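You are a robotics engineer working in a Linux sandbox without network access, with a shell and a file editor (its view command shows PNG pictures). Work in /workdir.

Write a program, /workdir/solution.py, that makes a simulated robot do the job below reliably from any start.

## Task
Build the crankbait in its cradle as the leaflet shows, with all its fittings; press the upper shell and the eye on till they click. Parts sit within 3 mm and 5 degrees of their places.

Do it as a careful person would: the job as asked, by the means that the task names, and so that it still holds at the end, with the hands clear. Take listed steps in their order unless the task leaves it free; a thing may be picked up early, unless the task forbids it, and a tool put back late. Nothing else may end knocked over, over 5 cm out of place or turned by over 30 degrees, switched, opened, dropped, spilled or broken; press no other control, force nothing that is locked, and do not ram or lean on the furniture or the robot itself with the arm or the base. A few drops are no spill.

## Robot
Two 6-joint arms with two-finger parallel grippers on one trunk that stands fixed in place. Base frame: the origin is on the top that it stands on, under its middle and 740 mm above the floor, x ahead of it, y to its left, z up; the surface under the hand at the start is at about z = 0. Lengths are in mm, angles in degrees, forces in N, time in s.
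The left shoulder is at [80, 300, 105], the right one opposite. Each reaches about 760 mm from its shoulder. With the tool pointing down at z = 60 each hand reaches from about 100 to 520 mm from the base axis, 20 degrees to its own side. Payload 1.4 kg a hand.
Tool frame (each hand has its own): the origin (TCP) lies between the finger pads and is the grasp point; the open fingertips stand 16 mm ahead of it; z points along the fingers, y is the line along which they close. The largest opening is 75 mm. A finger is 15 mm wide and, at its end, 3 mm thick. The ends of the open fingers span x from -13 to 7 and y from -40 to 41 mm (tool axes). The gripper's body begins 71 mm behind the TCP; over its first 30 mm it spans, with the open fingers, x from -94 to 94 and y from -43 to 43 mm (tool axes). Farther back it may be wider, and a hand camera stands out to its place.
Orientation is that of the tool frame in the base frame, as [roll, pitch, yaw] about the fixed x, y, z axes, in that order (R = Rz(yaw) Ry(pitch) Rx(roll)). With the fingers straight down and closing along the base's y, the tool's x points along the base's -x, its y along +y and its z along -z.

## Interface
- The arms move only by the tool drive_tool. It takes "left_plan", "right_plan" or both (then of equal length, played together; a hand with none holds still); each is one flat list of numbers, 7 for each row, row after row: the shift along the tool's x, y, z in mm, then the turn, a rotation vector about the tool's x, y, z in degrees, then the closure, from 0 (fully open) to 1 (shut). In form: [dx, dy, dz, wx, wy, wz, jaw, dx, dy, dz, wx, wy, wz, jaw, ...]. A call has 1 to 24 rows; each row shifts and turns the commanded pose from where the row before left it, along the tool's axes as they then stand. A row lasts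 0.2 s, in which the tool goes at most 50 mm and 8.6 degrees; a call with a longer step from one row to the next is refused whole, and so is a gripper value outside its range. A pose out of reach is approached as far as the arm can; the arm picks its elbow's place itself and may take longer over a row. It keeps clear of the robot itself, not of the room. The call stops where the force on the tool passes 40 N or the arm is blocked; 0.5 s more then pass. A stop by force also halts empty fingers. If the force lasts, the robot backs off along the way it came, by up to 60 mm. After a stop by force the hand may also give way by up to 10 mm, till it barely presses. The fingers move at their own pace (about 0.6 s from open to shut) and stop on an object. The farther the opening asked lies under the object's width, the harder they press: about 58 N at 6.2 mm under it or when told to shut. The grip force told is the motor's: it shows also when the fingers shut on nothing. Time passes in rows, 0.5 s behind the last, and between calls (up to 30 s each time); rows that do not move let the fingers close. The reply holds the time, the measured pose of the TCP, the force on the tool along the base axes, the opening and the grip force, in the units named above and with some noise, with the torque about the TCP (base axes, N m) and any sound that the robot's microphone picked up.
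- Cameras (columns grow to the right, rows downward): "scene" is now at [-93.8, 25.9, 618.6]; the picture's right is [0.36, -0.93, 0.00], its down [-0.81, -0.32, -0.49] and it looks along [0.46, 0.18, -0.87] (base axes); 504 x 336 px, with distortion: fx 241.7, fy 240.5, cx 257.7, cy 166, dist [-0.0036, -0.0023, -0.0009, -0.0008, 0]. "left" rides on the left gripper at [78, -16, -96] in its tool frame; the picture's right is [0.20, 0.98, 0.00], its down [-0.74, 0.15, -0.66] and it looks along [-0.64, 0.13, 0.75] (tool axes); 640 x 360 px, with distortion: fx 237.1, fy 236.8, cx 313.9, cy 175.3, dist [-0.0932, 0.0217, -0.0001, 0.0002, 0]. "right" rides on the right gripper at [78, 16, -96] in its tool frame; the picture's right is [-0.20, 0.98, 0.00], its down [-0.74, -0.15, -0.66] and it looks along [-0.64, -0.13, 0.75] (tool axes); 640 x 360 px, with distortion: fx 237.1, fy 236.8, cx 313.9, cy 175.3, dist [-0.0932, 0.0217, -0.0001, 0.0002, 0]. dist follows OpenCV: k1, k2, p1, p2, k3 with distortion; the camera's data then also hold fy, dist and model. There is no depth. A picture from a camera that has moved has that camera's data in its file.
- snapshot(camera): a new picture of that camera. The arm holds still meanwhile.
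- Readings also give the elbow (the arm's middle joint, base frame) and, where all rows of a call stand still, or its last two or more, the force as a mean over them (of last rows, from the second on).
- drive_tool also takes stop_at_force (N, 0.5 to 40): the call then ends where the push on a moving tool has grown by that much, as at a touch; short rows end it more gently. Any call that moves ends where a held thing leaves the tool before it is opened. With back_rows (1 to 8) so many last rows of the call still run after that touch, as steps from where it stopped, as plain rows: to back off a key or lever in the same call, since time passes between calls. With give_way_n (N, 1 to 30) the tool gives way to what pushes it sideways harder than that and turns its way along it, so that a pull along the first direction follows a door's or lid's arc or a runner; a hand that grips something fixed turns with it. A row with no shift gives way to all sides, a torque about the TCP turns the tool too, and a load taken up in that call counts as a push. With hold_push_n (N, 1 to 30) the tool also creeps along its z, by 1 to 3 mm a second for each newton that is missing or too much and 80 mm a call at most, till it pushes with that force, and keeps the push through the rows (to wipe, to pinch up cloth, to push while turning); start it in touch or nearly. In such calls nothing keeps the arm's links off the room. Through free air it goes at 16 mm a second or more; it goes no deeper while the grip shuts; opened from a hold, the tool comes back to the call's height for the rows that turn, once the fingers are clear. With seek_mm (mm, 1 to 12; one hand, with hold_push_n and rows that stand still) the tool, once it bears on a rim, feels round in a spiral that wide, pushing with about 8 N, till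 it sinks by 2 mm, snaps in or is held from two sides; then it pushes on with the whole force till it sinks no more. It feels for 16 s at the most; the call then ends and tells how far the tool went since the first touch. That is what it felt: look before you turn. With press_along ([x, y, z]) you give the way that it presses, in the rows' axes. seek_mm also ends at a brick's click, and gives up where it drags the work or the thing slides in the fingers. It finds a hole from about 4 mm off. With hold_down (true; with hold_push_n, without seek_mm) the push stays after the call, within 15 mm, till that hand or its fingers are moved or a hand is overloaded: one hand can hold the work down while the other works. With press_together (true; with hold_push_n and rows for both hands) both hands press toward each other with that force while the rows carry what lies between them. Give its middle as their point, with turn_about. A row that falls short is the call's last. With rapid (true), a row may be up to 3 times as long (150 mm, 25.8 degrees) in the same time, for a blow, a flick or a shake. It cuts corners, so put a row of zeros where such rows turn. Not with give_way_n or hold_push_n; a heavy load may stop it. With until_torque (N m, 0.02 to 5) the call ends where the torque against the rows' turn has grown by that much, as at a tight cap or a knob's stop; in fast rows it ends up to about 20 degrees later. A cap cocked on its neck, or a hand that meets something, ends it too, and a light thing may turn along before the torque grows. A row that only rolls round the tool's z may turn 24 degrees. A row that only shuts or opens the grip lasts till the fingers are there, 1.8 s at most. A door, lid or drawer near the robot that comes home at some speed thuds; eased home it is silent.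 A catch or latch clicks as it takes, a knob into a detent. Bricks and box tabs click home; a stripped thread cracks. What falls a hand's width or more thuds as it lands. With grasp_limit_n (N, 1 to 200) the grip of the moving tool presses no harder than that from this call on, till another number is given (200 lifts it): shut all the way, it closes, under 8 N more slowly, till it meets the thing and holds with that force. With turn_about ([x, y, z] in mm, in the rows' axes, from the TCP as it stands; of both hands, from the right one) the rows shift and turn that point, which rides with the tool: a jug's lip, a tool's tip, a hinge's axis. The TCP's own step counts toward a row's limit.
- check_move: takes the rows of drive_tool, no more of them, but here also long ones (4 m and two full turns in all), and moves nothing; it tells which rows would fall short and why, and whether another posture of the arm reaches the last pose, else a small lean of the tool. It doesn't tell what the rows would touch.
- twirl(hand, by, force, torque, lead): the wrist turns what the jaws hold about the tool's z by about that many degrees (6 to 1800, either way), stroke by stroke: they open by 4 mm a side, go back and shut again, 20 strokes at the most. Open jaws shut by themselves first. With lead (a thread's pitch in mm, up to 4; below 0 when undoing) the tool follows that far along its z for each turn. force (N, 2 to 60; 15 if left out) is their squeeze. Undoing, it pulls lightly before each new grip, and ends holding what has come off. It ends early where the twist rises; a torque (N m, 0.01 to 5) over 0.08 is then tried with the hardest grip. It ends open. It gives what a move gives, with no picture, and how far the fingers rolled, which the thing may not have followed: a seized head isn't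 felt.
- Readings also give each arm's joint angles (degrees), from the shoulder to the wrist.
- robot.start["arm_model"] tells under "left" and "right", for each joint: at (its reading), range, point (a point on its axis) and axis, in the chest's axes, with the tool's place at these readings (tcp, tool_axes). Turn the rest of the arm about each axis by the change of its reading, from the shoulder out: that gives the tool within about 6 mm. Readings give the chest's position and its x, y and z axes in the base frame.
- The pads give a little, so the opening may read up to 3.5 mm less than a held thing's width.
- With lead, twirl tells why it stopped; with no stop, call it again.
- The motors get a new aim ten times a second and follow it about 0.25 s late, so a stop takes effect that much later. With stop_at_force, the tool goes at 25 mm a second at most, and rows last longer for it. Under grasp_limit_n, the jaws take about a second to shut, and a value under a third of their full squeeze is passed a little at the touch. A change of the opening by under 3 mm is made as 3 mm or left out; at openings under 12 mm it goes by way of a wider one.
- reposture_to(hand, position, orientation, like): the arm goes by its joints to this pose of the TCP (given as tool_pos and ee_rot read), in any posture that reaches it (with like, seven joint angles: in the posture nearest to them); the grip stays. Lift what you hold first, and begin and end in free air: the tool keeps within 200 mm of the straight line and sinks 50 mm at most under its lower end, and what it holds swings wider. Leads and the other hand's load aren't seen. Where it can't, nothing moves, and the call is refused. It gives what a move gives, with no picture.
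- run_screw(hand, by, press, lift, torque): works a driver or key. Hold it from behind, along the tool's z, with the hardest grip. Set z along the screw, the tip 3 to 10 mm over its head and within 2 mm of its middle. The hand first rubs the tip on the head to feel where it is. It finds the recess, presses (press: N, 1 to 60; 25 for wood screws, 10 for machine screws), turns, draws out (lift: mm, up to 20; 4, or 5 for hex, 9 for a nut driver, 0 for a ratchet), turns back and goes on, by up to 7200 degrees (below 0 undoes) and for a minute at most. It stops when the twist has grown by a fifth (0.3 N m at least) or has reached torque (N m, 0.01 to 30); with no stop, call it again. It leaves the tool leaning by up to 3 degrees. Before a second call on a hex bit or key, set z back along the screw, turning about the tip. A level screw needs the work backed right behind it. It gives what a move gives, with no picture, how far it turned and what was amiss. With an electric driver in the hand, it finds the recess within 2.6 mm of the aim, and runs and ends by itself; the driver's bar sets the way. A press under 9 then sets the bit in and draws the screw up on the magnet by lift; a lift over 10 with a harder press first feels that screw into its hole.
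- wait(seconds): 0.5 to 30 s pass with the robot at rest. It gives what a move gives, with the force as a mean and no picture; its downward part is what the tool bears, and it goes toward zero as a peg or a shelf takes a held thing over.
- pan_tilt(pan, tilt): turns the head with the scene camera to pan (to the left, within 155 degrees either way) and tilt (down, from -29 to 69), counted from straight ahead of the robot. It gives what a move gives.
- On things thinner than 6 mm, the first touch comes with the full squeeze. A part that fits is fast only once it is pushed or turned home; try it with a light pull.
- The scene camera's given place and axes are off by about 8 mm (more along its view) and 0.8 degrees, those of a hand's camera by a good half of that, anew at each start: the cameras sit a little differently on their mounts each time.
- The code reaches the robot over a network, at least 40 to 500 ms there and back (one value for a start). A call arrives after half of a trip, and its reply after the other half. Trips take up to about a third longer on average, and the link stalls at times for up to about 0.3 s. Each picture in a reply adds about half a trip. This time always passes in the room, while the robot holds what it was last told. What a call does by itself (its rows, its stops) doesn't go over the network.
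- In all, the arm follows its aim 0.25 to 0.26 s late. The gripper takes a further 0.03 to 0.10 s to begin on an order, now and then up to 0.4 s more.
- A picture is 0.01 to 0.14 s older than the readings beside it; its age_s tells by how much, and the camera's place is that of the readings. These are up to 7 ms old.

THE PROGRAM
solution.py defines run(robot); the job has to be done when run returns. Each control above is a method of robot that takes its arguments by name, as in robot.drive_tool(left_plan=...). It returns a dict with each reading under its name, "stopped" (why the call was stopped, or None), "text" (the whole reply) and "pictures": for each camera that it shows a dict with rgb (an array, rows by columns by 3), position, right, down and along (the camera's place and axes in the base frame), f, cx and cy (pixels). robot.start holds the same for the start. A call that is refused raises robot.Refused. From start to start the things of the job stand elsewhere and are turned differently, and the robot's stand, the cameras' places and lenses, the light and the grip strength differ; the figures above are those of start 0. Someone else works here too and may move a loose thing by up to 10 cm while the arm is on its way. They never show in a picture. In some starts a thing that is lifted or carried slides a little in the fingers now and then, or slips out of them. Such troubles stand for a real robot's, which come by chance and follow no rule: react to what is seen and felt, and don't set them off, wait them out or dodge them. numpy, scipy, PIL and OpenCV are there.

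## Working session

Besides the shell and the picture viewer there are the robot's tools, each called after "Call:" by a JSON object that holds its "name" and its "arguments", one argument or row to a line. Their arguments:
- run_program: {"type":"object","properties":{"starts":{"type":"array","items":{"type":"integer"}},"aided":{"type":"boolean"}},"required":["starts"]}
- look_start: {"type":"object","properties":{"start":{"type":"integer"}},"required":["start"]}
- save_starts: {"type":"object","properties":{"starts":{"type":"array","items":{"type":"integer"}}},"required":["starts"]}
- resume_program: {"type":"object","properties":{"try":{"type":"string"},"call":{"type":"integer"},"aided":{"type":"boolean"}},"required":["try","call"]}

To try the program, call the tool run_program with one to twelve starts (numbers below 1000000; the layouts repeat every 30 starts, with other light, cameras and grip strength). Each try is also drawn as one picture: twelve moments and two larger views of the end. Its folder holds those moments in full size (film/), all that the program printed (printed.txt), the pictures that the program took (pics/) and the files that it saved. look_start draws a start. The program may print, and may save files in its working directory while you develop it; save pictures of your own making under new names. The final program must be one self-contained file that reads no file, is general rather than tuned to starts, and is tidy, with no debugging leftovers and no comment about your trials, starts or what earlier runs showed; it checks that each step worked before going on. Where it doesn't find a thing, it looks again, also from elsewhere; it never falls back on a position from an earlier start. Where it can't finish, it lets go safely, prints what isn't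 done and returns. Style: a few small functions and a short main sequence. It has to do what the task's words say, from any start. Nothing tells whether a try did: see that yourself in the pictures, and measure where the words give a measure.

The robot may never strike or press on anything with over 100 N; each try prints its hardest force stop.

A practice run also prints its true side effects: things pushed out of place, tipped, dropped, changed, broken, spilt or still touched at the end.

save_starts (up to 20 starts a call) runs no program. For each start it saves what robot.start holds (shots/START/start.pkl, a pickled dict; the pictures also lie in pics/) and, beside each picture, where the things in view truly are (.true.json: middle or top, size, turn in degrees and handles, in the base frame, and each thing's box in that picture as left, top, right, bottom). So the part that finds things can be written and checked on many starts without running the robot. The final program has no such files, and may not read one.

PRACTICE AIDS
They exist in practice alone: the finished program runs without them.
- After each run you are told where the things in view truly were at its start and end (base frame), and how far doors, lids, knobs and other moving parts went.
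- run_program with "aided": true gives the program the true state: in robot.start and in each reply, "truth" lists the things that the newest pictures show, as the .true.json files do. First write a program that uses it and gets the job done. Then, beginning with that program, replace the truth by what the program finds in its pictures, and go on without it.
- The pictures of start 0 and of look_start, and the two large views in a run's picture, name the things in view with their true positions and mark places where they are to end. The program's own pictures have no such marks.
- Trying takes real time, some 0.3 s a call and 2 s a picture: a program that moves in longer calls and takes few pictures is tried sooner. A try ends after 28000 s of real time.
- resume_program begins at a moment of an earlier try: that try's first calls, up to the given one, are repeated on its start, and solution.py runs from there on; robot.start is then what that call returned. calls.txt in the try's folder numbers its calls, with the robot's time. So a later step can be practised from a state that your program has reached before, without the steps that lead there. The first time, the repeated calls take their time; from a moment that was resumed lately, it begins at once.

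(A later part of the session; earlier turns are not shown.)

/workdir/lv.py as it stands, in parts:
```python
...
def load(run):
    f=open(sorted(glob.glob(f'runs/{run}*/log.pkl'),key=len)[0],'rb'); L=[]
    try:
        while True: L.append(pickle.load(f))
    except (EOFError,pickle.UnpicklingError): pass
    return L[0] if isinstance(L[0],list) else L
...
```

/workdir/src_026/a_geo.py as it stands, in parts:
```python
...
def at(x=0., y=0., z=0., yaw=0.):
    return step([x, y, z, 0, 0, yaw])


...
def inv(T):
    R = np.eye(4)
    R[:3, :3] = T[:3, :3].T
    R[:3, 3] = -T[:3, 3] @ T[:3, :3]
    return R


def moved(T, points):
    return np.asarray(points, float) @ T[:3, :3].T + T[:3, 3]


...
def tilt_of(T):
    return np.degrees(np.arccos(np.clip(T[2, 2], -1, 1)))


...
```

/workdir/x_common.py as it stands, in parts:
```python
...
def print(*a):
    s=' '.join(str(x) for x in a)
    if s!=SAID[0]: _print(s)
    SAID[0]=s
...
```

```bash
cd /workdir && cat src/g_bench.py src/h_plan.py src/z_main.py
```

```text
# ---------------------------------------------------------------- what is known of the table

CORNER, CELLS = np.array([-150, -750]), np.array([900, 1600])


def cells(points):
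    k = np.clip((points[..., :2] - CORNER + .5).astype(int), 0, CELLS - 1)
    return k[..., 0], k[..., 1]


def heap(heights, solid):
    """Raises a height map to the top of a convex solid."""
    faces = np.unique(ConvexHull(solid).equations.round(5), axis=0)
    (x0, y0, _), (x1, y1, _) = np.floor(solid.min(0)), np.ceil(solid.max(0))
    grid = np.mgrid[x0:x1 + 1, y0:y1 + 1].reshape(2, -1).T
    meet = (.5 - grid @ faces[:, :2].T - faces[:, 3]) / (faces[:, 2] + 1e-7)
    top, bottom = meet[:, faces[:, 2] >= 0].min(1), meet[:, faces[:, 2] < 0].max(1)
    k = cells(grid[top > bottom])
    heights[k] = np.maximum(heights[k], top[top > bottom] - .5)


class Bench:
    """The arms, and the things on the table as far as they are known."""

    def __init__(self, robot):
        self.robot, self.errors = robot, Errors()
        self.arms = [Arm(robot, side, self.errors) for side in ('left', 'right')]
        self.cradle, self.board = Thing('cradle', CRADLE), Thing('board', BOARD)
        self.parts = leaflet(self.cradle)
        self.things = [self.cradle, self.board, *self.parts]
        self.clutter, self.boards, self.bumps = None, None, np.full(CELLS, -1, np.float32)
        self.pictures, self.explained, self.surveyed = [], False, False

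    @property
    def clicks(self):
        return sum(arm.clicks for arm in self.arms)

    def snapped(self, part):
        """Whether a part that has to be pressed on has clicked since it was taken up."""
        return bool(part.spots and part.grip) and self.clicks > part.clicks

    @property
    def oriented(self):
        """Whether the last look showed the cradle or a shell in it."""
        return any(thing.seen for thing in self.things if thing is not self.board)

    def known(self):
        return [thing for thing in self.things if thing.known]

    def solid(self, things=None, but=None):
        """A height map of these things, or of all that are known to lie on the table."""
        heights = np.full(CELLS, -1, np.float32)
        for thing in self.things if things is None else things:
            if thing.known and not thing.held and (but is None or but not in (thing, thing.anchor)):
                for solid in thing.shape.solids + thing.shape.supports:
                    heap(heights, moved(thing.T, solid))
        return heights

    def ground(self, but=None):
        """Two height maps: what a hand must not touch, and what it had better keep off."""
        heights = np.maximum(self.solid(but=but), self.bumps)
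        return np.maximum([grown(heights, 1), grown(heights, 5) + 3], self.clutter)

    def floor(self, part):
        """A height map of what a part may lie on."""
        shells = [other for other in self.parts if other.shell and other.placed]
        heights = self.solid([self.cradle, self.board, *shells], part)
        return np.maximum(heights, 12 * self.boards.repeat(2, 0).repeat(2, 1))

    def mark(self, thing, T):
        """Makes a level thing a landmark."""
        thing.anchor, thing.offset = Mark(self.errors, T), at(z=T[2, 3])

    def stage(self, picture, arm):
        """Tells a picture where its camera truly stood, and what may hide things in it."""
        picture.camera = arm.T @ arm.mount
        picture.screens = [(shape(arm.opening), arm.T, 1) for shape in (fingers, palm)]
        picture.screens += [(thing.shape, thing.T, -1 if thing.shape in (LOWER, UPPER) else .5) for thing in self.known()]

    def sight(self, arm, picture, thing):
        """Learns from how a landmark shows; false if it does not show."""
        self.errors.cov[thing.anchor.slots, thing.anchor.slots] += (.05, .05, .02) if thing in self.parts else .005
        if norm(thing.T[:3, 3] - picture.eye) > 520 or len(picture.edges(thing.shape, thing.T)[0]) < 70:
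            return False
        loose = spread(10, 10, 10, 4, 4, 4)
        found = locate(picture, thing.shape, [thing.T], loose, 6)
        if found.score < .6:
            found = locate(picture, thing.shape, [thing.T @ turn(z=yaw) for yaw in range(-8, 9, 2)], loose, 36)
        if found.score < .55 or found.count < 60:
            return False
        shown = inv(found.T) @ picture.camera
        return self.errors.learn(lambda: unstep(shown @ inv(arm.T @ arm.mount) @ thing.T),
                                 np.r_[arm.slots, thing.anchor.slots],
                                 3 * found.cov + spread(.1, .1, .1, .1, .1, .05))

    def look(self, arm):
        """Takes a picture with a hand's camera and sets the arm's errors by the landmarks in it."""
        picture = arm.snapshot()
        for thing in self.things:
            thing.seen = False
            if isinstance(thing.anchor, Mark):
                self.stage(picture, arm)
                thing.seen = self.sight(arm, picture, thing)
        self.stage(picture, arm)
        return picture


# ---------------------------------------------------------------- planning

GAP, HOVER = 6, 36


def hand_cloud():
    """Points on the hand with its fingers shut, and the way that each goes as they open."""
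    finger = [(x, y, z) for z in (16, 13, 10, 6, 2, -3, -9, -16, -23, -30, -38)
              for x in np.linspace(7, np.interp(z, [-46, -30, -9, 16], [-70, -47, -27, -4.5]), 5)
              for y in np.linspace(0, GAP + np.interp(z, [-46, -30, -9, 16], [30, 16.2, 7.7, 2.8]), 3)]
    body = [*itertools.product(np.linspace(-90, 7, 9), np.linspace(-52, 52, 9), [-46]),
            *itertools.product((62, 78, 94), (-32, 0, 32), (-80, -112)),
            *np.vstack([level(circle(-44, 0, 42, 8), z) for z in (-100, -150, -200, -250)])]
    return (np.vstack([finger, np.multiply(finger, (1, -1, 1)), body]),
            np.repeat([(0, .5, 0), (0, -.5, 0), (0, 0, 0)], [len(finger), len(finger), len(body)], axis=0))


HAND, SPREAD = hand_cloud()


def cloud(arm):
    """Points on a hand and on what it holds, in the tool frame."""
    points = HAND + (arm.opening - 2 * GAP * (not arm.load)) * SPREAD
    return np.vstack([points, moved(arm.load.offset, arm.load.shape.corners)]) if arm.load else points


def sunk(maps, tools, clouds):
    """How deep the points that ride on each tool pose lie under each height map."""
    points = clouds @ tools[:, :3, :3].swapaxes(1, 2) + tools[:, None, :3, 3]
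    k = cells(points)
    return [(heights[k] - points[..., 2]).max(1) for heights in maps]


def effort(arm, tools, widths, ground, hover=HOVER, slack=0):
    """How awkward each tool pose is; infinite where it cannot be had, even with some slack."""
    shape, widths = tools.shape[:-2], np.broadcast_to(widths, tools.shape[:-2]).ravel()
    tools = tools.reshape(-1, 4, 4)
    cost = np.full(len(tools), np.inf)
    likely = np.nonzero((arm.links.solve(tools, rounds=0)[1] > -8) & (tools[:, 2, 2] < -.5))[0]
    for k in np.array_split(likely, len(likely) // 400 + 1):
        q, room = arm.solve(tools[k], 2)
        room = np.minimum(room - 2.5, arm.solve(at(z=hover) @ tools[k], 2)[1]) if hover else room - 2.5
        hard, soft = sunk(ground, tools[k], HAND + widths[k, None, None] * SPREAD)
        steep = np.maximum(-tools[k, 2, :3] @ unit(np.array([-78, 0, 112])), .2)
        awkward = np.minimum(1 / steep ** 2 - 1, 7) + 4 * (1 + tools[k, 2, 2])
        tight = np.maximum([(8 - room) / 3, soft / 4, 2 * hard, (60 - q[:, 2]) / 3 * bool(hover)], 0).sum(0)
        snagged = sum(np.maximum(0, 6 - norm(q - snag, axis=1) / 5) for snag in arm.snags)
        cost[k] = np.where((room > -slack / 2) & (hard < .1 + slack), awkward + tight + snagged, np.inf)
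    return cost.reshape(shape)


def free_stops(part, ground):
    """Poses for a part on the bare mat (spot, yaw), and how tight a place each is."""
    room = cv2.distanceTransform((ground[1] < 3).astype(np.uint8), cv2.DIST_L2, 5)
    spots = np.mgrid[130:460:30, -330:460:30].reshape(2, -1).T
    spots = spots[np.argsort(norm(spots - (200, 0), axis=1))]
    stops = np.array([at(*spot, -part.foot) for spot in spots])[:, None] @ [turn(z=yaw) for yaw in range(0, 360, 15)]
    corners = np.vstack(part.shape.solids)
    body = np.vstack([corners, (corners + corners.mean(0)) / 2])
    room = room[cells(body @ stops[..., :3, :3].swapaxes(-1, -2) + stops[..., None, :3, 3])].min(-1)
    good = np.nonzero(room.max(1) > 12)[0][:36]
    return stops[good], np.where(room > 8, np.maximum(30 - room, 0) / 4, np.inf)[good]


def route(bench, part, aside=False):
    """A part's next move, to its seat or to a stop on the mat.

    Gives the arm, the grip, the poses in which to take and to leave the part, and whether that is its seat.
    """
    ground, holder = bench.ground(part), part.anchor if part.held else None
    grips = part.grips + ([Grip(inv(part.offset), holder.opening)] if holder else [])
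    G, widths, extra = (np.array([getattr(grip, key) for grip in grips]) for key in ('T', 'width', 'cost'))

    def table(poses, wanted, slack=0):
        cost = np.full(poses.shape[:-2] + wanted.shape, np.inf)
        for a, (arm, k) in enumerate(zip(bench.arms, wanted)):
            cost[..., a, k] = effort(arm, poses[..., None, :, :] @ G[k], widths[k], ground, slack=slack) + extra[k] / 2
        return cost

    every = np.ones((2, len(grips)), bool)
    starts, ends = part.twins(part.T), part.twins(at(z=part.rise) @ part.goal)
    take, give = table(starts, every & (not holder), 3 * (part.tries > 6)), table(ends, every)
    if holder:
        take[0, bench.arms.index(holder), -1] = 0
        give[..., -1] = table(ends, take[0] == 0, 4)[..., -1]
    if part.hook:
        entry = table(at(z=part.depth) @ ends @ part.hook.entry, every, 4)
        give = np.maximum(give, np.minimum(entry, give + 15))
    total = take.min(0) + give + 1000 * aside
    seats, bother = len(ends), 25 if part.shape is LIP else 7 if part.slug else 12
    if total.min() > bother + 2:
        stops, tight = free_stops(part, ground)
        onward = (table(stops, np.isfinite(give.min(0))) + give.min(0)).min((2, 3))
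        onward = onward.min(1, keepdims=True) if part.round else onward
        onward = np.minimum(onward, 40 + norm(stops[..., :3, 3] - part.goal[:3, 3], axis=-1) / 20)
        askew = holder or starts[:, 2, 2].max() < .9
        for tilt in (0, -8, 8, -16, 16, 90, 104) if askew else (0,):
            trouble = bother + (tilt / 10) ** 2 + 40 * (0 < abs(tilt) < 90 and part.shape is LIP)
            if trouble > total.min():
                break
            leaning = turn(x=tilt) if part.shape is HANGER or part.shape is LIP and tilt >= 90 else turn(y=tilt)
            leave = at(z=part.foot - moved(leaning, part.shape.corners)[:, 2].min()) @ stops @ leaning
            if tilt == 90:
                onward = np.minimum(table(leave, every & (G[:, 2, 2] < -.5)).min((2, 3)), 60)
            cost = take.min(0) + table(at(z=2) @ leave, np.isfinite(take.min(0)), 4 if holder else 2) + trouble
            total = np.concatenate([total, (cost + (onward + tight)[..., None, None]).reshape(-1, *every.shape)])
            ends = np.concatenate([ends, leave.reshape(-1, 4, 4)])
    if not np.isfinite(total.min()):
        raise Trouble(f'no hand can move the {part.name}')
    end, a, g = np.unravel_index(total.argmin(), total.shape)
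    return bench.arms[a], grips[g], starts[take[:, a, g].argmin()], ends[end], end < seats


def swing(bench, arm, goal):
    """Takes an arm to joint angles, over what stands on the table."""
    if arm.parked or arm.adrift or abs(arm.trim).max() > 1.5:
        arm.reset_aim()
    start, ground, points = arm.aim + arm.trim, bench.ground()[1:], cloud(arm)
    s = np.linspace(0, 1, 41)[:, None]
    bump, options = np.minimum(1, 6 * np.minimum(s, 1 - s)), []
    for lift in (0, 3, 6, 10, 15, 22, 30, 40):
        path = start + (goal - start) * (np.clip(1.25 * s - .125, 0, 1) if lift else s) - bump * [0, lift, 0, 0, 0, 0]
        path[:, 1] = np.maximum(path[:, 1], min(-50, start[1], goal[1]))
        poses = arm.pose(path)
        away = np.minimum(*(norm(poses[:, :2, 3] - end[:2, 3], axis=1) for end in poses[[0, -1]]))
        depth = sunk(ground, poses, points)[0] + np.minimum(8 + away / 2, 30)
        cramp = np.maximum(-arm.links.room(path, poses), 0).sum()
        options.append((np.maximum(depth, 0).sum() + 100 * cramp + lift, lift, path, poses))
    _, _, path, poses = min(options, key=lambda option: option[:2])
    hops = np.array([unstep(inv(a) @ b) for a, b in zip(poses, poses[1:])])
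    pace = [norm(hops[:, :3], axis=1) / 38, norm(hops[:, 3:], axis=1) / 7.5, abs(np.diff(path[:, 0])) / 7]
    rows = np.r_[0, np.cumsum(np.max(pace, 0) + 1e-6)]
    marks = np.linspace(0, rows[-1], int(rows[-1]) + 2)[1:]
    if not arm.play(np.array([np.interp(marks, rows, angles) for angles in path.T]).T):
        raise Trouble(f'the {arm.side} arm was stopped on its way')


def park(bench, arm):
    if not arm.parked:
        swing(bench, arm, PARKED)
        arm.parked = True


def travel(bench, arm, T):
    """Takes a hand to a pose in free air, with the other one out of the way."""
    park(bench, bench.arms[arm is bench.arms[0]])
    swing(bench, arm, arm.solve(T)[0])


def view(bench, point, distance, arms=None, shun=()):
    """Looks at a point from about a distance, and from another side than any of the eyes to shun."""
    ground, options = [bench.ground()[1] + margin for margin in (10, 50)], []
    turned = np.array([hand(0, 0, 0, yaw, lean) for yaw in range(0, 360, 15) for lean in range(-30, 56, 7)])
    for arm, farther, aside in itertools.product(arms or bench.arms, (1, .85, 1.25), (0, -.55, .55)):
        cameras, tools = turned @ arm.mount, turned.copy()
        rays = cameras[:, :3, :3] @ unit(np.array([aside, -.35, 1]))
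        tools[:, :3, 3] = point - farther * distance * rays - cameras[:, :3, 3]
        cost = 3 * arm.parked + 8 * abs(farther - 1) + 3 * abs(aside) + 6 * (1 + rays[:, 2])
        cost += abs(arm.links.solve(tools, rounds=0)[0] - arm.q).max(1) / 100
        for eye in shun:
            apart = .4 if norm((eye - point)[:2]) < 1 else .85
            cost += 12 * np.maximum(0, 1 - norm(rays - unit(point - eye), axis=1) / apart)
        k = cost < min([option[0] for option in options], default=np.inf)
        if k.any():
            cost = cost[k] + effort(arm, tools[k], 75, ground, 0)
            options.append((cost.min(), arm, tools[k][cost.argmin()]))
    cost, arm, T = min(options, key=lambda option: option[0])
    if not np.isfinite(cost):
        raise Trouble('no hand camera can look there')
    travel(bench, arm, T)
    return bench.look(arm)


# ---------------------------------------------------------------- the job

def recover(bench):
    """After trouble: lifts the hands clear, and keeps them from the postures in which they met it."""
    for arm in bench.arms:
        if not arm.parked and arm.T[2, 3] < 90:
            arm.snags.append(arm.q)
            with contextlib.suppress(Trouble):
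                rise(arm)


def accept(bench, part):
    """Takes a part to be done. A shell is a landmark from then on."""
    part.placed, part.tries = True, 0
    if part.shell:
        bench.mark(part, part.goal)
    bench.bumps[:] = -1
    for arm in bench.arms:
        arm.snags.clear()


def in_place(bench, part):
    """Whether a part lies in its seat. If it does not, it is then known how it lies."""
    if part.flat and part.anchor is bench.board:
        return False
    if part.inserted and not part.balked and seated(bench, part):
        return True
    find(bench, part)
    T = part.T
    if norm(part.middle - moved(part.goal, part.shape.middle)) > 5:
        level_off(bench, part)
    elif not part.balked:
        part.doubt()
        if seated(bench, part):
            return True
        part.put(T)
    return False


def place(bench, part):
    """Carries a held part on. One that has balked is set down, and what may have been in its way is checked."""
    if not part.balked:
        part.balked = not carry(bench, part)
        return
    part.balked = False
    for other in bench.parts:
        if other.placed and (other is part.host or part.shape is UPPER):
            other.doubt()
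    carry(bench, part, aside=True)


def advance(bench, part):
    """Brings a part one step nearer to being done."""
    for arm in bench.arms:
        if arm.load and arm.load is not part:
            carry(bench, arm.load, aside=True)
    if part.held:
        place(bench, part)
    elif bench.snapped(part):
        accept(bench, part)
    elif not in_place(bench, part):
        pick(bench, part)
        place(bench, part)
    elif part.spots and not any(press(bench, part, spot) for spot in part.spots):
        part.balked = True
    else:
        accept(bench, part)


def assemble(bench):
    while part := next((part for part in bench.parts if not part.placed), None):
        part.tries += 1
        if part.tries > 20:
            raise Trouble(f'the {part.name} would not go in')
        try:
            if not bench.surveyed or part.tries == 11:
                get_bearings(bench)
            advance(bench, part)
        except (Trouble, ValueError) as trouble:
            print(f'{trouble}; trying again')
            part.flat = False
            recover(bench)


def withdraw(bench):
    """Sets down what a hand still holds, and takes both hands away."""
    for arm in bench.arms:
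        with contextlib.suppress(Trouble):
            if arm.load:
                carry(bench, arm.load, aside=True)
        with contextlib.suppress(Trouble):
            if arm.load:
                let_down(bench, arm)
        with contextlib.suppress(Trouble):
            park(bench, arm)


def run(robot):
    bench = Bench(robot)
    try:
        for arm in bench.arms:
            calibrate(arm)
        assemble(bench)
    except Trouble as trouble:
        print(f'Stopped: {trouble}. Not done:', ', '.join(part.name for part in bench.parts if not part.placed))
    finally:
        withdraw(bench)
```

```bash
cd /workdir && python lv.py 026_start45 346 354 v | head; python lv.py 026_start45 0 900 q | head -60
```

```text
#346 hanger 2 view<examine<find l tip [186.6   2.2  73.8] o23.1 F-1.1 b fit [188.9   0.2   1.2] y134.7 t3.3 s1.00 n166 true [197, 3, 1] y134 t0
#348 hanger 2 view<examine<find l tip [183.5  -6.1  71.2] o23.1 F0.5 bl fit [189.    0.1   0.1] y134.3 t0.2 s1.00 n166 true [197, 3, 1] y134 t0
#351 hanger 2 refit<pick<advance l tip [205.7  19.4  39.2] o23.1 F0.0 b fit [188.7  -0.2  -0. ] y134.6 t0.0 s0.98 n166 true [197, 3, 1] y134 t0
#353 hanger 2 refit<pick<advance l tip [205.7  17.   17.5] o23.1 F0.4 b fit [188.7  -0.2  -0. ] y134.5 t0.0 s0.99 n166 true [197, 3, 1] y134 t0
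  >> work_in True [-0.   0.5  1.1] q [ 31.  43.  66.  72.  90. -14.]
  >> seated True
  >> work_in True [-0.2 -0.6  1.9] q [11. 32. 90. 62. 65. 86.]
  >> seated True
  >> set_down 
  >> work_in True [-0.1  0.4  2.8] q [ 29.  33.  80.  67.  90. -15.]
  >> seated True
  >> work_in True [0.2 0.4 1.7] q [ 10.  17. 110.  51.  70. 101.]
  >> seated True
  >> work_in True [-0.1 -0.5  2. ] q [ 32.  31.  86.  71.  95. -28.]
  >> seated True
  >> hook_in True [ 0.5  0.6 -0. ] q [  28.   26.   93.   61.   89. -107.]
  >> seated True
  >> set_down 
  >> seated True
```

View /workdir/v/a.png

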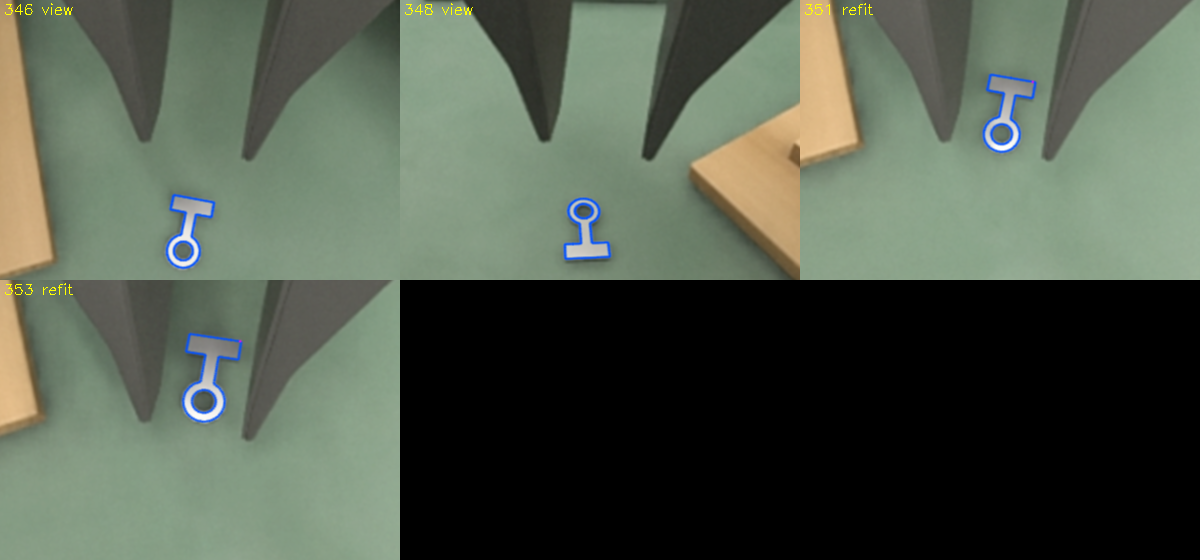

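```bash
cd /workdir && cat lv.py | head -80; cat x_common.py | head -120; cat x8.py
```

```text
"""lv.py run [first_call last_call] : list looks; with v: montage of crops about the fingertips; f: full frames"""
from dev import *
SH={'cradle':CRADLE,'board':BOARD,'lower':LOWER,'upper':UPPER,'weight':WEIGHT,'rattle':RATTLE,'hanger':HANGER,'lip':LIP,'fin':FIN,'eye':EYE}
exec(open('x_truth.py').read()); WSUNK,RSUNK,WLOOSE=WEIGHT.sunk,RATTLE.sunk,WEIGHT.loose
def load(run):
    f=open(sorted(glob.glob(f'runs/{run}*/log.pkl'),key=len)[0],'rb'); L=[]
    try:
        while True: L.append(pickle.load(f))
    except (EOFError,pickle.UnpicklingError): pass
    return L[0] if isinstance(L[0],list) else L
def pic_of(e):
    p=Picture(dict(rgb=e['rgb'] if e['rgb'].ndim==3 else cv2.imdecode(e['rgb'],1),f=e['cal'][0][0],fy=e['cal'][0][1],cx=e['cal'][1][0],cy=e['cal'][1][1],dist=e['cal'][2],right=[1,0,0],down=[0,1,0],along=[0,0,1],position=[0,0,0]),e['camera'],e.get('cast',(0,0)))
    if 'cast' not in e:
        h=p.hues()[::3,::3]; m=within(h,[(-.5,-.1),(-.4,.1)])&(p.rgb[::3,::3,1]>40); p.cast=np.median(h[m],0); Picture.hues.cache_clear()
    p.screens=[(fingers(e['opening']),e['tool'],1),(palm(e['opening']),e['tool'],1)]+[(SH[k.split()[0]],T,-1 if 'shell' in k else .5) for k,T in e['T'].items()]
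    return p
def truth_of(e,name,near):
    n=NAMES.get(name) or NAMES.get(name[:-2]); L=[t for t in e['truth'] if t['name']==n]
    return min(L,key=lambda t:norm(t['centre']-near)) if L else None
if __name__=='__main__':
    L=load(sys.argv[1]); a,b=int(sys.argv[2]),int(sys.argv[3]); mode=sys.argv[4] if len(sys.argv)>4 else ''; ims=[]
    for e in L:
        if not a<=e['n']<=b: continue
        if e['kind']=='note': print('  >>',e['text']); continue
        if e['kind']!='look':
            if 'c' in mode and e['kind']!='snapshot':
                r=e['r']; side='left' if 'left_plan' in e['kw'] or e['kw'].get('hand')=='left' else 'right'; print('     #%d'%e['n'],e['kind'],side,len(e['kw'].get(side+'_plan',[]))//7,'t',r['clock'],r[side+'_tool_pos'],'F',r[side+'_contact_force'],'open',r[side+'_opening'],r[side+'_grasp_force'],r['stopped'] or '')
            continue
        fits=[f for f in e['fits'] if f[0] and {'WLOOSE':'WEIGHT','WSUNK':'WEIGHT','RSUNK':'RATTLE'}.get(f[0][0],f[0][0]).lower()==e['tag'].split(' ')[0]]; txt=''
        if fits:
            f=fits[-1]; t=truth_of(e,e['tag'],f[1][:3,3]); txt='fit %s y%.1f t%.1f s%.2f n%d'%(f[1][:3,3].round(1),yaw_of(f[1]),tilt_of(f[1]),f[2],f[3])
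            if t: txt+=' true %s y%d t%d'%([int(x) for x in t['centre']],t['yaw'],t['tilt'])
        if 'q' not in mode: print('#%d'%e['n'],e['tag'],e['where'],e['side'][0],'tip',moved(e['tool'],[1,0,16]).round(1),'o%.1f F%.1f'%(e['opening'],e['push']),''.join(s[0] for s in e['seen']),txt)
        if 'v' in mode or 'f' in mode:
            p=pic_of(e); last={}
            for f in e['fits']:
                if f[0] and f[2]>.2: last[f[0][0]]=f[1]
            items=[(globals()[k],T) for k,T in last.items()] if 'n' not in mode else []
            if 'f' in mode: im=draw(p,items,1)
            else:
                c=p.pixels(fits[-1][1][:3,3]) if fits and 'p' in mode else p.pixels(moved(e['tool'],[0,0,22])); im=draw(p,items,1 if 'w' in mode else 2,(c,*((400,280) if 'w' in mode else (200,140))),.8)
            cv2.putText(im,'%d %s'%(e['n'],e['where'].split('<')[0]),(3,14),0,.5,(0,255,255),1); ims.append(im)
    if ims:
        if os.path.exists('v/a.png'): os.remove('v/a.png')
        mont(ims,'v/a.png',2 if 'f' in mode else 4 if len(ims)>6 else 3)


import pickle, time, traceback, sys
np.set_printoptions(precision=1,suppress=True,linewidth=200)
CAP=900; TAG=['']; PEND=[]; OUT=[]; SAID=['']
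_print=print
def print(*a):
    s=' '.join(str(x) for x in a)
    if s!=SAID[0]: _print(s)
    SAID[0]=s
def log(e,keep=False):
    if not OUT: OUT.append(open('log.pkl','wb'))
    PEND.append(e)
    while len(PEND)>12: pickle.dump(PEND.pop(0),OUT[0])
    OUT[0].flush()
def dump():
    while PEND: pickle.dump(PEND.pop(0),OUT[0])
    OUT[0].flush()
class Cap(Exception): pass
class Spy:
    """counts calls, keeps texts and truth"""
    def __init__(s,robot,n=0): s.robot,s.start,s.n,s.truth,s.Refused=robot,robot.start,n,[],robot.Refused
    def __getattr__(s,name):
        if name.startswith('__'): raise AttributeError(name)
        def call(**kw):
            if s.n>=CAP: raise Cap()
            r=getattr(s.robot,name)(**kw); s.n+=1
            if name=='snapshot': s.truth=r.get('truth') or []
            else: s.last=r
            log(dict(kind=name,n=s.n,tag=TAG[0],kw=kw,where=sys._getframe(2).f_code.co_name+'<'+sys._getframe(3).f_code.co_name,r={k:v for k,v in r.items() if k not in('pictures','truth')}))
            if r.get('stopped') or 'heard' in r['text']: print('  #%d'%s.n,str(r.get('stopped') or '')[17:60],*[l[:50] for l in r['text'].split('\n') if 'heard' in l])
            return r
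        return call
def note_(bench,text): log(dict(kind='note',n=bench.robot.n,tag=TAG[0],text=text))
_look=Bench.look
def _logged(bench,arm):
    p=_look(bench,arm)
    e=dict(kind='look',n=bench.robot.n,tag=TAG[0],where=sys._getframe(1).f_code.co_name+'<'+sys._getframe(2).f_code.co_name+'<'+sys._getframe(3).f_code.co_name,side=arm.side,rgb=cv2.imencode('.png',p.rgb)[1],cal=(p.focal,p.centre,p.lens),cast=p.cast,camera=p.camera,tool=arm.T,q=arm.q,aim=arm.aim+arm.trim,opening=arm.opening,push=arm.push,
        T={t.name:t.T for t in bench.known()},seen=[t.name for t in bench.things if t.seen],truth=bench.robot.truth,fits=[],grip=arm.load.grip.T if arm.load else None)
    log(e); p.fits=e['fits']; return p
Bench.look=_logged
_locate=locate; _fit=fit
WSUNK,RSUNK,WLOOSE=WEIGHT.sunk,RATTLE.sunk,WEIGHT.loose
def note(picture,shape,f,guess):
    if hasattr(picture,'fits'): picture.fits.append(([k for k,v in globals().items() if v is shape][:1],f.T,f.score,f.count,guess))
    return f
def locate(picture,shape,guesses,cov,*a,**k): return note(picture,shape,_locate(picture,shape,guesses,cov,*a,**k),guesses[0])
def fit(views,T,*a,**k):
    f=_fit(views,T,*a,**k)
    return note(*views[-1],f,T) if sys._getframe(1).f_code.co_name in('track','seated') else f
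_advance=advance; _run=run
def advance(bench,part):
    if TAG[0]!=part.name: _print('#%d'%bench.robot.n,part.name,end='; ')
    TAG[0]=part.name; _advance(bench,part)
def spied(name,show):
    f=globals()[name]
    def g(bench,*a):
        r=f(bench,*a); t=show(r,*a); note_(bench,name+' '+t)
        if r is not None and not r: _print(name[:4]+'-',end=' ')
        return r
    globals()[name]=g
for _n in('hook_in','work_in'): spied(_n,lambda r,arm,part,seat,*_: '%s %s q %s'%(bool(r),seat.T[:3,:3].T@seat.miss(),arm.q.round()))
spied('seated',lambda r,part: str(r)); spied('press',lambda r,part,spot: '%s %s'%(r,spot))
spied('set_down',lambda r,*a: _print('aside',end=' ') or '')
def run(robot):
    robot=Spy(robot); log(dict(kind='start',n=-1,tag='',start=robot.start))
    try: _run(robot)
    except Cap: print('cap')
    except Exception: print(traceback.format_exc()[-700:])
spied('rake',lambda r,*a: _print('rake',end=' ') or '')
spied('let_down',lambda r,*a: _print('let_down',end=' ') or '')
CAP=850
```

```bash
cd /workdir && cat src/c_models.py | head -140; ls runs | tail -70 | tr '\n' ' '
```

```text
# ---------------------------------------------------------------- the things

ANY, LIGHTER, DARKER = (0, 0, 0), (1, 1, 1), (-1, -1, -1)
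# A colour is a range of log(red / green) and of log(blue / green), both counted from the mat's.
MAT, WOOD = [(-.08, .075), (-.09, .06)], [(.3, .56), (-.36, -.02)]
GREY, CREAM, GREEN = [(.13, .28), (.1, .25)], [(.15, .3), (-.05, .09)], [(-.6, .5), (-1.6, -.38)]
BRASS, YELLOW = [(.1, .8), (-2, -.45)], [(.2, .65), (-2.5, -.5)]
ORANGE, RED = [(.5, 1.4), (-1.4, .05)], [(.75, 2), (-.22, .3)]
COLOURS = [[(-9., 9.), (-9., 9.)], MAT, WOOD, GREY, CREAM, GREEN, BRASS, YELLOW, ORANGE, RED]
FLANK = np.array([(-80, 3), (-77, 8), (-70, 14.5), (-58, 21), (-42, 25.5), (-25, 27), (-5, 26.5),
                  (17, 23.6), (38, 19.6), (58, 15.2), (80, 10)])
OUTLINE = np.vstack([FLANK * (1, -1), FLANK[::-1]])
POCKETS = [(-30, 2, 7.6), (-7, 2, 7.6), (15, 4, 6.1), (36, 3, 6.1)]
RECESSES = [(-19, -16.9), (24, -12.4)]
SLIT = at(-52.4, -9.3, 0, 225)
SOCKET = (-60.5, 4)
SLAB = prism(box(-90, 90, -100, 100), 0, 12)


def half_width(x):
    return np.interp(x, *FLANK.T)


def belly(x0, x1):
    return [(x, -half_width(x)) for x in (x0, *(x for x in FLANK[:, 0] if x0 < x < x1), x1)]


def lower_shell():
    """Origin in the middle of the flat face; x toward the tail, the belly at -y."""
    rim = [(-80, 3), *belly(-80, -63.5)], [*belly(-60.5, -21.5)]
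    for (x, y), end in zip(RECESSES, (21.5, 80)):
        rim[1].extend((x + u, y + v) for u, v in [(-2.5, -3.5), (-8.5, -3.5), (-8.5, 3.5),
                                                  (8.5, 3.5), (8.5, -3.5), (2.5, -3.5)])
        rim[1].extend(belly(x + 2.5, end))
    tail = [(80, 3.5), (71.5, 3.5), (71.5, 7), (64.5, 7)]
    rim[1].extend([*np.array(tail) * (1, -1), *tail[::-1], *FLANK[::-1]])
    slit = moved(SLIT, level([(11, -1.75), (0, -1.75), (0, 1.75), (11, 1.75)], 0))
    lines = [level(r, 0) for r in rim] + [slit] + [closed(circle(*p)[::-1], 0) for p in POCKETS]
    pegs = [prism(circle(x, y, 2.5, 8), 0, 5) for x, y in [(-48, 11), (54, 0)]]
    return Shape(CREAM, [prism(OUTLINE, -14, 0), *pegs], lines=[(line, (-.6, -.6, -1)) for line in lines], gap=1.5)


def upper_shell():
    """Origin in the middle of the flat face, which lies downward."""
    body = np.vstack([prism(OUTLINE, 0, 7.6), level(OUTLINE * (.996, .972), 11.5), level(OUTLINE * (.96, .885), 14)])
    lines = [(closed(circle(*SOCKET, 6.5, 24), 14), (-.5, 1, -.5))]
    for x in -28 + 18.1 * np.arange(6):
        y = .8 * half_width(x)
        lines += [(level([(x + 3, -6), (x + 1.9, 0), (x + 1.9 + .098 * y, y)], 14), (.3, 1, 0)),
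                  (level([(x - 1 - .156 * y, y), (x - 1, 0), (x + 1.1, -6)], 14), (.3, 1, 0))]
    return Shape(GREEN, [body], ANY, lines, gap=2)


def cradle():
    """Origin on the table under the shell's middle."""
    pins = [prism(circle(x, y, 4, 12), 10, 18) for x, y in
            [(-84.5, 0), (-40, 30.5), (-40, -30.5), (48, 22.2), (48, -22.2)]]
    lines = [(closed(box(-112, 135.5, -49, 49), 10), (-1, 0, -.6)), (closed(OUTLINE, 10), ANY)]
    return Shape(GREY, [*pins, prism(box(80.7, 111, -5, 5), 10, 21)], LIGHTER, lines, 2.5,
                 [prism(box(-113, 137, -50, 50), 0, 10)])


def board():
    """The board of the fittings; origin on the table under its middle."""
    rings = [prism(circle(x, 70, radius, 24), 12.3, 16.4) for x, radius in [(-68, 12), (-22, 12), (24, 10.5), (68, 10.5)]]
    rails = prism(box(-67, -37, 0, 12), 12, 18)
    return Shape(WOOD, rings, (1, .5, 0), [(closed(box(-89.5, 89.5, -99.5, 99.5), 11.7), (-1, 0, 0))], 2.5, [SLAB, rails])


def hanger():
    """Origin under the middle of the T head; the ring lies toward -y."""
    turns = np.radians(np.linspace(-19, -341, 18))
    ring = np.c_[6.1 * np.sin(turns), 6.1 * np.cos(turns) - 17.5]
    rim = [*ring, (2, -3), (8, -3), (8, 3), (-8, 3), (-8, -3), (-2, -3)]
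    solids = [prism(p, 0, 2.5) for p in (box(-8, 8, -3, 3), box(-2, 2, -13, 0), ring)]
    lines = closed(rim, 2.5), closed(circle(0, -17.5, 3.5)[::-1], 2.5)
    shape = Shape(GREY, solids, lines=[(line, ANY) for line in lines], gap=.7)
    shape.least, shape.sure, shape.mirror = 80, .56, True
    return shape


def fin():
    """Origin under the front of the T head; the blade lies toward +x."""
    blades = [[(17, -side), (17, 8 * side), (45, 22 * side), (59, 22 * side), (49, 0)] for side in (1, -1)]
    return Shape(RED, [prism(p, 0, 3) for p in (box(0, 6, -6.5, 6.5), box(1, 18, -3, 3), *blades)], (-.7, 1, 0))


def lip():
    """Stands on edge; origin in the middle of the tab's end, the blade toward +x."""
    half = np.array([(15.3, 10.8), (21, 14), (40, 14), (46, 9.8), (48, 0)])
    plates = box(0, 17, -10.8, 10.8), [*half, *half * (1, -1)]
    creases = [(np.array([(x, -1.1, z * side), (x, 1.1, z * side)]), ANY)
               for x, z in [(0, 10.8), *half[1:]] for side in (1, -1)]
    return Shape(ORANGE, [prism(p, -1.4, 1.4)[:, [0, 2, 1]] for p in plates], (-1, 1.2, -.3), 2 * creases)


def eye():
    body = lathe((4.7, 0), (5.9, 2), (6, 4.5), (5.7, 7), (4.3, 8))
    return Shape(YELLOW, [body], (-.2, -.5, 1), [(closed(circle(0, 0, 3.3), 8), (1, 1, 0))], gap=.7)


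def slug(radius, colour, tint):
    """A weight or rattle; origin in the middle of its foot."""
    rim = circle(0, 0, radius - 1.15, 24)
    ends = [(closed(rim, 20), (-.5, -.5, -1)), (closed(rim[::-1], 0), (-.5, -.5, -1))] if colour is GREY else []
    shape = Shape(colour, [lathe((radius - 1, 0), (radius, 1), (radius, 19), (radius - 1, 20))], tint, ends, .8)
    shape.loose = Steel(GREY, shape.solids, DARKER, gap=.8) if colour is GREY else shape
    shape.sunk = Shape(colour, [lathe((radius + .6, 10.5), (radius, 19), (radius - 1, 20))], tint, gap=.8)
    return shape


def fingers(opening):
    """The two fingers, in the tool frame."""
    cuts = [(16, 7, -4.5, 0, 0, 2.8), (-9, 6.4, -27, .8, 1.2, 7.7), (-30, 6.5, -47, 1.6, 2.4, 16.2)]
    solids = []
    for side in (1, -1):
        rings = [[(x, side * (opening / 2 + y), z) for x, y in [(near, a), (near, thick), (far, b), (far, b + 2)]]
                 for z, near, far, a, b, thick in cuts]
        solids += [rings[0] + rings[1], rings[1] + rings[2]]
    return Shape(None, solids, LIGHTER, gap=1.5)


def palm(opening):
    """What of the hand lies behind the fingertips and may stand in a picture."""
    cuts = [(-29, 7, -47, 16.5), (-55, 7, -60, 28), (-75, -4, -60, 28)]
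    roots = [[(x, side * (opening / 2 + y), z) for z, near, far, thick in cuts
              for x, y in [(near, 0), (near, thick), (far, 1), (far, 8)]] for side in (1, -1)]
    return Shape(None, [*roots, prism(box(-94, -6, -50, 50), -130, -59)])


LOWER, UPPER, CRADLE, BOARD = lower_shell(), upper_shell(), cradle(), board()
RINGS = Shape(None, BOARD.solids, LIGHTER, gap=2)
HANGER, FIN, LIP, EYE = hanger(), fin(), lip(), eye()
WEIGHT, RATTLE = slug(6.9, GREY, LIGHTER), slug(5.5, BRASS, (-.25, 0, 1))
019_start1 019_start13 019_start15 019_start17 019_start2 019_start21 019_start29 019_start3 019_start5 019_start7 019_start9 020_start9 021_start17 021_start9 022_start1 022_start13 022_start15 022_start21 022_start60 022_start63 022_start65 022_start67 022_start71 022_start72 022_start84 022_start89 023_start0 023_start1 023_start2 023_start3 023_start5 023_start6 023_start8 023_start9 024_start30 024_start31 024_start32 024_start33 024_start35 024_start37 024_start41 024_start42 024_start43 024_start51 024_start54 024_start59 025_start30 025_start31 025_start32 025_start33 025_start36 025_start40 025_start41 025_start43 025_start47 025_start49 025_start54 025_start56 026_start34 026_start38 026_start39 026_start44 026_start45 026_start46 026_start48 026_start52 026_start66 026_start73 026_start77 026_start79 
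```

```bash
cd /workdir && cat > t7.py <<'EOF'
"""closing stats for picks of parts lying on the mat"""
from lv import *
import sys
rows=[]
for d in sorted(glob.glob('runs/02[2-9]_start*')+glob.glob('runs/019_start*')):
    try: L=load(d[5:]+'/..'*0)
    except Exception as ex: continue
    last=None
    for i,e in enumerate(L):
        if e['kind']=='look' and e['where'].startswith('refit<pick'): last=e; li=i
        if e['kind']=='drive_tool' and last is not None and e['where'].startswith('set_jaws<pick') and e['kw'].get('grasp_limit_n',200)<100:
            tag=last['tag']; side=last['side']
            fits=[f for f in last['fits'] if f[0] and f[0][0].lower().startswith(tag.split(' ')[0][:3])]
            if not fits: last=None; continue
            T=fits[-1][1]
            if not any(k in tag for k in sys.argv[1].split(',')): last=None; continue
            prev=[x for x in L[li:i] if x['kind']=='drive_tool']; before=[x for x in L[:li] if x['kind']=='drive_tool' and side+'_plan' in x['kw']][-1]
            dz=np.array(prev[-1]['r'][side+'_tool_pos'])-before['r'][side+'_tool_pos']
            tool=at(*dz)@last['tool']
            c=moved(tool,[(7,0,16),(-4.5,0,16)]); cc=moved(inv(T),c)
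            lean=np.degrees(np.arcsin((c[1,2]-c[0,2])/11.5))
            if T[2,3]<8 or len(sys.argv)>2:
                print(d[5:],'#%d'%e['n'],tag,side[0],'z%.1f tilt%.0f'%(T[2,3],tilt_of(T)),'lean %.0f'%lean,'tips(part)',cc[0].round(1),cc[1].round(1),'F',prev[-1]['r'][side+'_contact_force'][2],'open',e['r'][side+'_opening'],'shift',(np.array(e['r'][side+'_tool_pos'])-prev[-1]['r'][side+'_tool_pos']).round(1))
            last=None
EOF
python t7.py hanger,fin,lip 2>&1 | cut -c1-200 | head -70
```

```text
022_start15 #379 fin l z0.0 tilt0 lean 0 tips(part) [59.   1.2  1.5] [47.5  1.2  1.6] F 2.1 open 42.8 shift [-0.2 -0.2  0. ]
022_start89 #431 hanger 2 l z0.0 tilt0 lean -20 tips(part) [  0.3 -29.4   5.3] [  0.4 -18.6   1.4] F 2.3 open 10.8 shift [ 0.2 -1.3  0.1]
022_start89 #514 fin l z0.0 tilt0 lean -10 tips(part) [58.8  0.4  4.1] [47.4  0.5  2.1] F 2.4 open 42.8 shift [-0.2 -0.4 -0.1]
024_start35 #334 hanger 2 l z0.0 tilt0 lean 10 tips(part) [ -2.2 -16.5   0.6] [ -2.2 -27.9   2.6] F 2.1 open 10.9 shift [0.8 0.3 0. ]
024_start37 #319 hanger 1 l z0.0 tilt0 lean -20 tips(part) [-0.1 -9.4  5.1] [ -0.1 -20.2   1.2] F 1.7 open 10.8 shift [ 0.2 -0.3  0.1]
024_start37 #405 hanger 2 l z0.0 tilt0 lean -20 tips(part) [  1.2 -30.7   5.3] [  1.2 -19.9   1.4] F 3.7 open 10.8 shift [ 0.7 -0.5  0. ]
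024_start37 #462 hanger 2 l z0.0 tilt0 lean -20 tips(part) [  0.  -29.    4.9] [ -0.  -18.2   0.9] F 3.0 open 10.8 shift [-0.3  1.2  0.2]
024_start59 #481 fin l z0.0 tilt0 lean -10 tips(part) [58.7  1.7  4.4] [47.4  1.6  2.3] F 3.7 open 42.7 shift [-1.  -1.9  0. ]
025_start36 #749 fin r z-0.0 tilt0 lean -0 tips(part) [45.8  1.1  1.3] [57.3  1.   1.3] F 2.2 open 42.9 shift [0.5 0.  0. ]
025_start36 #802 fin r z-0.0 tilt0 lean -0 tips(part) [45.3  0.7  1.4] [56.8  0.7  1.3] F 1.7 open 42.6 shift [0.1 0.3 0. ]
025_start43 #542 lip r z1.2 tilt85 lean 42 tips(part) [24.1 -0.   9.4] [24.1 -8.4  1.5] F 6.9 open 0.0 shift [0.3 1.8 0.4]
025_start43 #574 lip l z0.5 tilt84 lean 41 tips(part) [22.4  0.3  8.7] [22.4  8.8  0.9] F 5.1 open 0.0 shift [ 1.5 -4.8 -0.6]
025_start49 #358 hanger 1 l z-0.0 tilt0 lean 10 tips(part) [ -0.3 -16.    0.3] [ -0.3 -27.3   2.3] F 1.2 open 10.9 shift [-0.7 -0.2  0. ]
025_start49 #412 hanger 2 l z-0.0 tilt0 lean 10 tips(part) [ -2.9 -15.4   0.5] [ -2.9 -26.7   2.4] F 1.3 open 10.9 shift [ 0.8  0.1 -0.3]
025_start49 #500 lip l z1.3 tilt90 lean 47 tips(part) [24.1 -1.2  6.5] [24.  -9.6 -1.4] F 2.5 open 0.0 shift [ 1.2 -4.5  1.6]
025_start49 #516 lip l z1.1 tilt90 lean 47 tips(part) [24.1  0.4  8.2] [24.2 -7.9  0.3] F 4.2 open 0.0 shift [ 1.8 -3.6  2.2]
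025_start49 #530 lip l z1.3 tilt90 lean 47 tips(part) [22.5  0.1  7. ] [22.5 -8.4 -0.9] F 1.5 open 0.0 shift [ 1.7 -2.2  2.7]
025_start49 #544 lip l z1.3 tilt90 lean 47 tips(part) [22.3  0.4  7. ] [22.4 -8.1 -0.9] F 1.5 open 0.0 shift [ 1.7 -1.1  0.2]
025_start49 #582 lip l z1.1 tilt90 lean 47 tips(part) [23.   0.5  5.9] [23.  -7.9 -2. ] F 0.4 open 0.0 shift [ 1.4 -1.6  1.9]
025_start49 #661 lip r z1.4 tilt90 lean 20 tips(part) [23.4  0.2  2. ] [23.4  4.1 -8.8] F 5.0 open 46.7 shift [-0.5  0.5 -0.1]
026_start38 #377 fin l z0.0 tilt0 lean -10 tips(part) [59.5  0.4  3.7] [48.2  0.4  1.7] F 3.5 open 42.8 shift [-0.7 -1.1 -0.1]
026_start45 #355 hanger 2 l z-0.0 tilt0 lean -20 tips(part) [  1.7 -31.2   4.5] [  1.8 -20.4   0.5] F 2.7 open 0.0 shift [ 1.  -0.8  0.2]
026_start48 #335 hanger 2 l z0.0 tilt0 lean 10 tips(part) [ -1.6 -13.2   0.7] [ -1.5 -24.5   2.7] F 3.3 open 11.0 shift [-0.1  0.   0. ]
026_start48 #411 fin l z-0.0 tilt0 lean -20 tips(part) [40.8 -0.2  5.1] [51.6 -0.2  1.1] F 3.7 open 42.9 shift [-0.8 -0.7 -0.5]
026_start79 #279 hanger 1 l z0.0 tilt0 lean 10 tips(part) [  0.3 -12.8   0.8] [  0.3 -24.2   2.8] F 2.9 open 10.9 shift [-0.5  0.  -0.1]
026_start79 #401 fin l z-0.0 tilt0 lean -10 tips(part) [58.6 -0.1  3.5] [47.3  0.   1.5] F 1.5 open 42.8 shift [-0.3  1.7 -0.4]
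```

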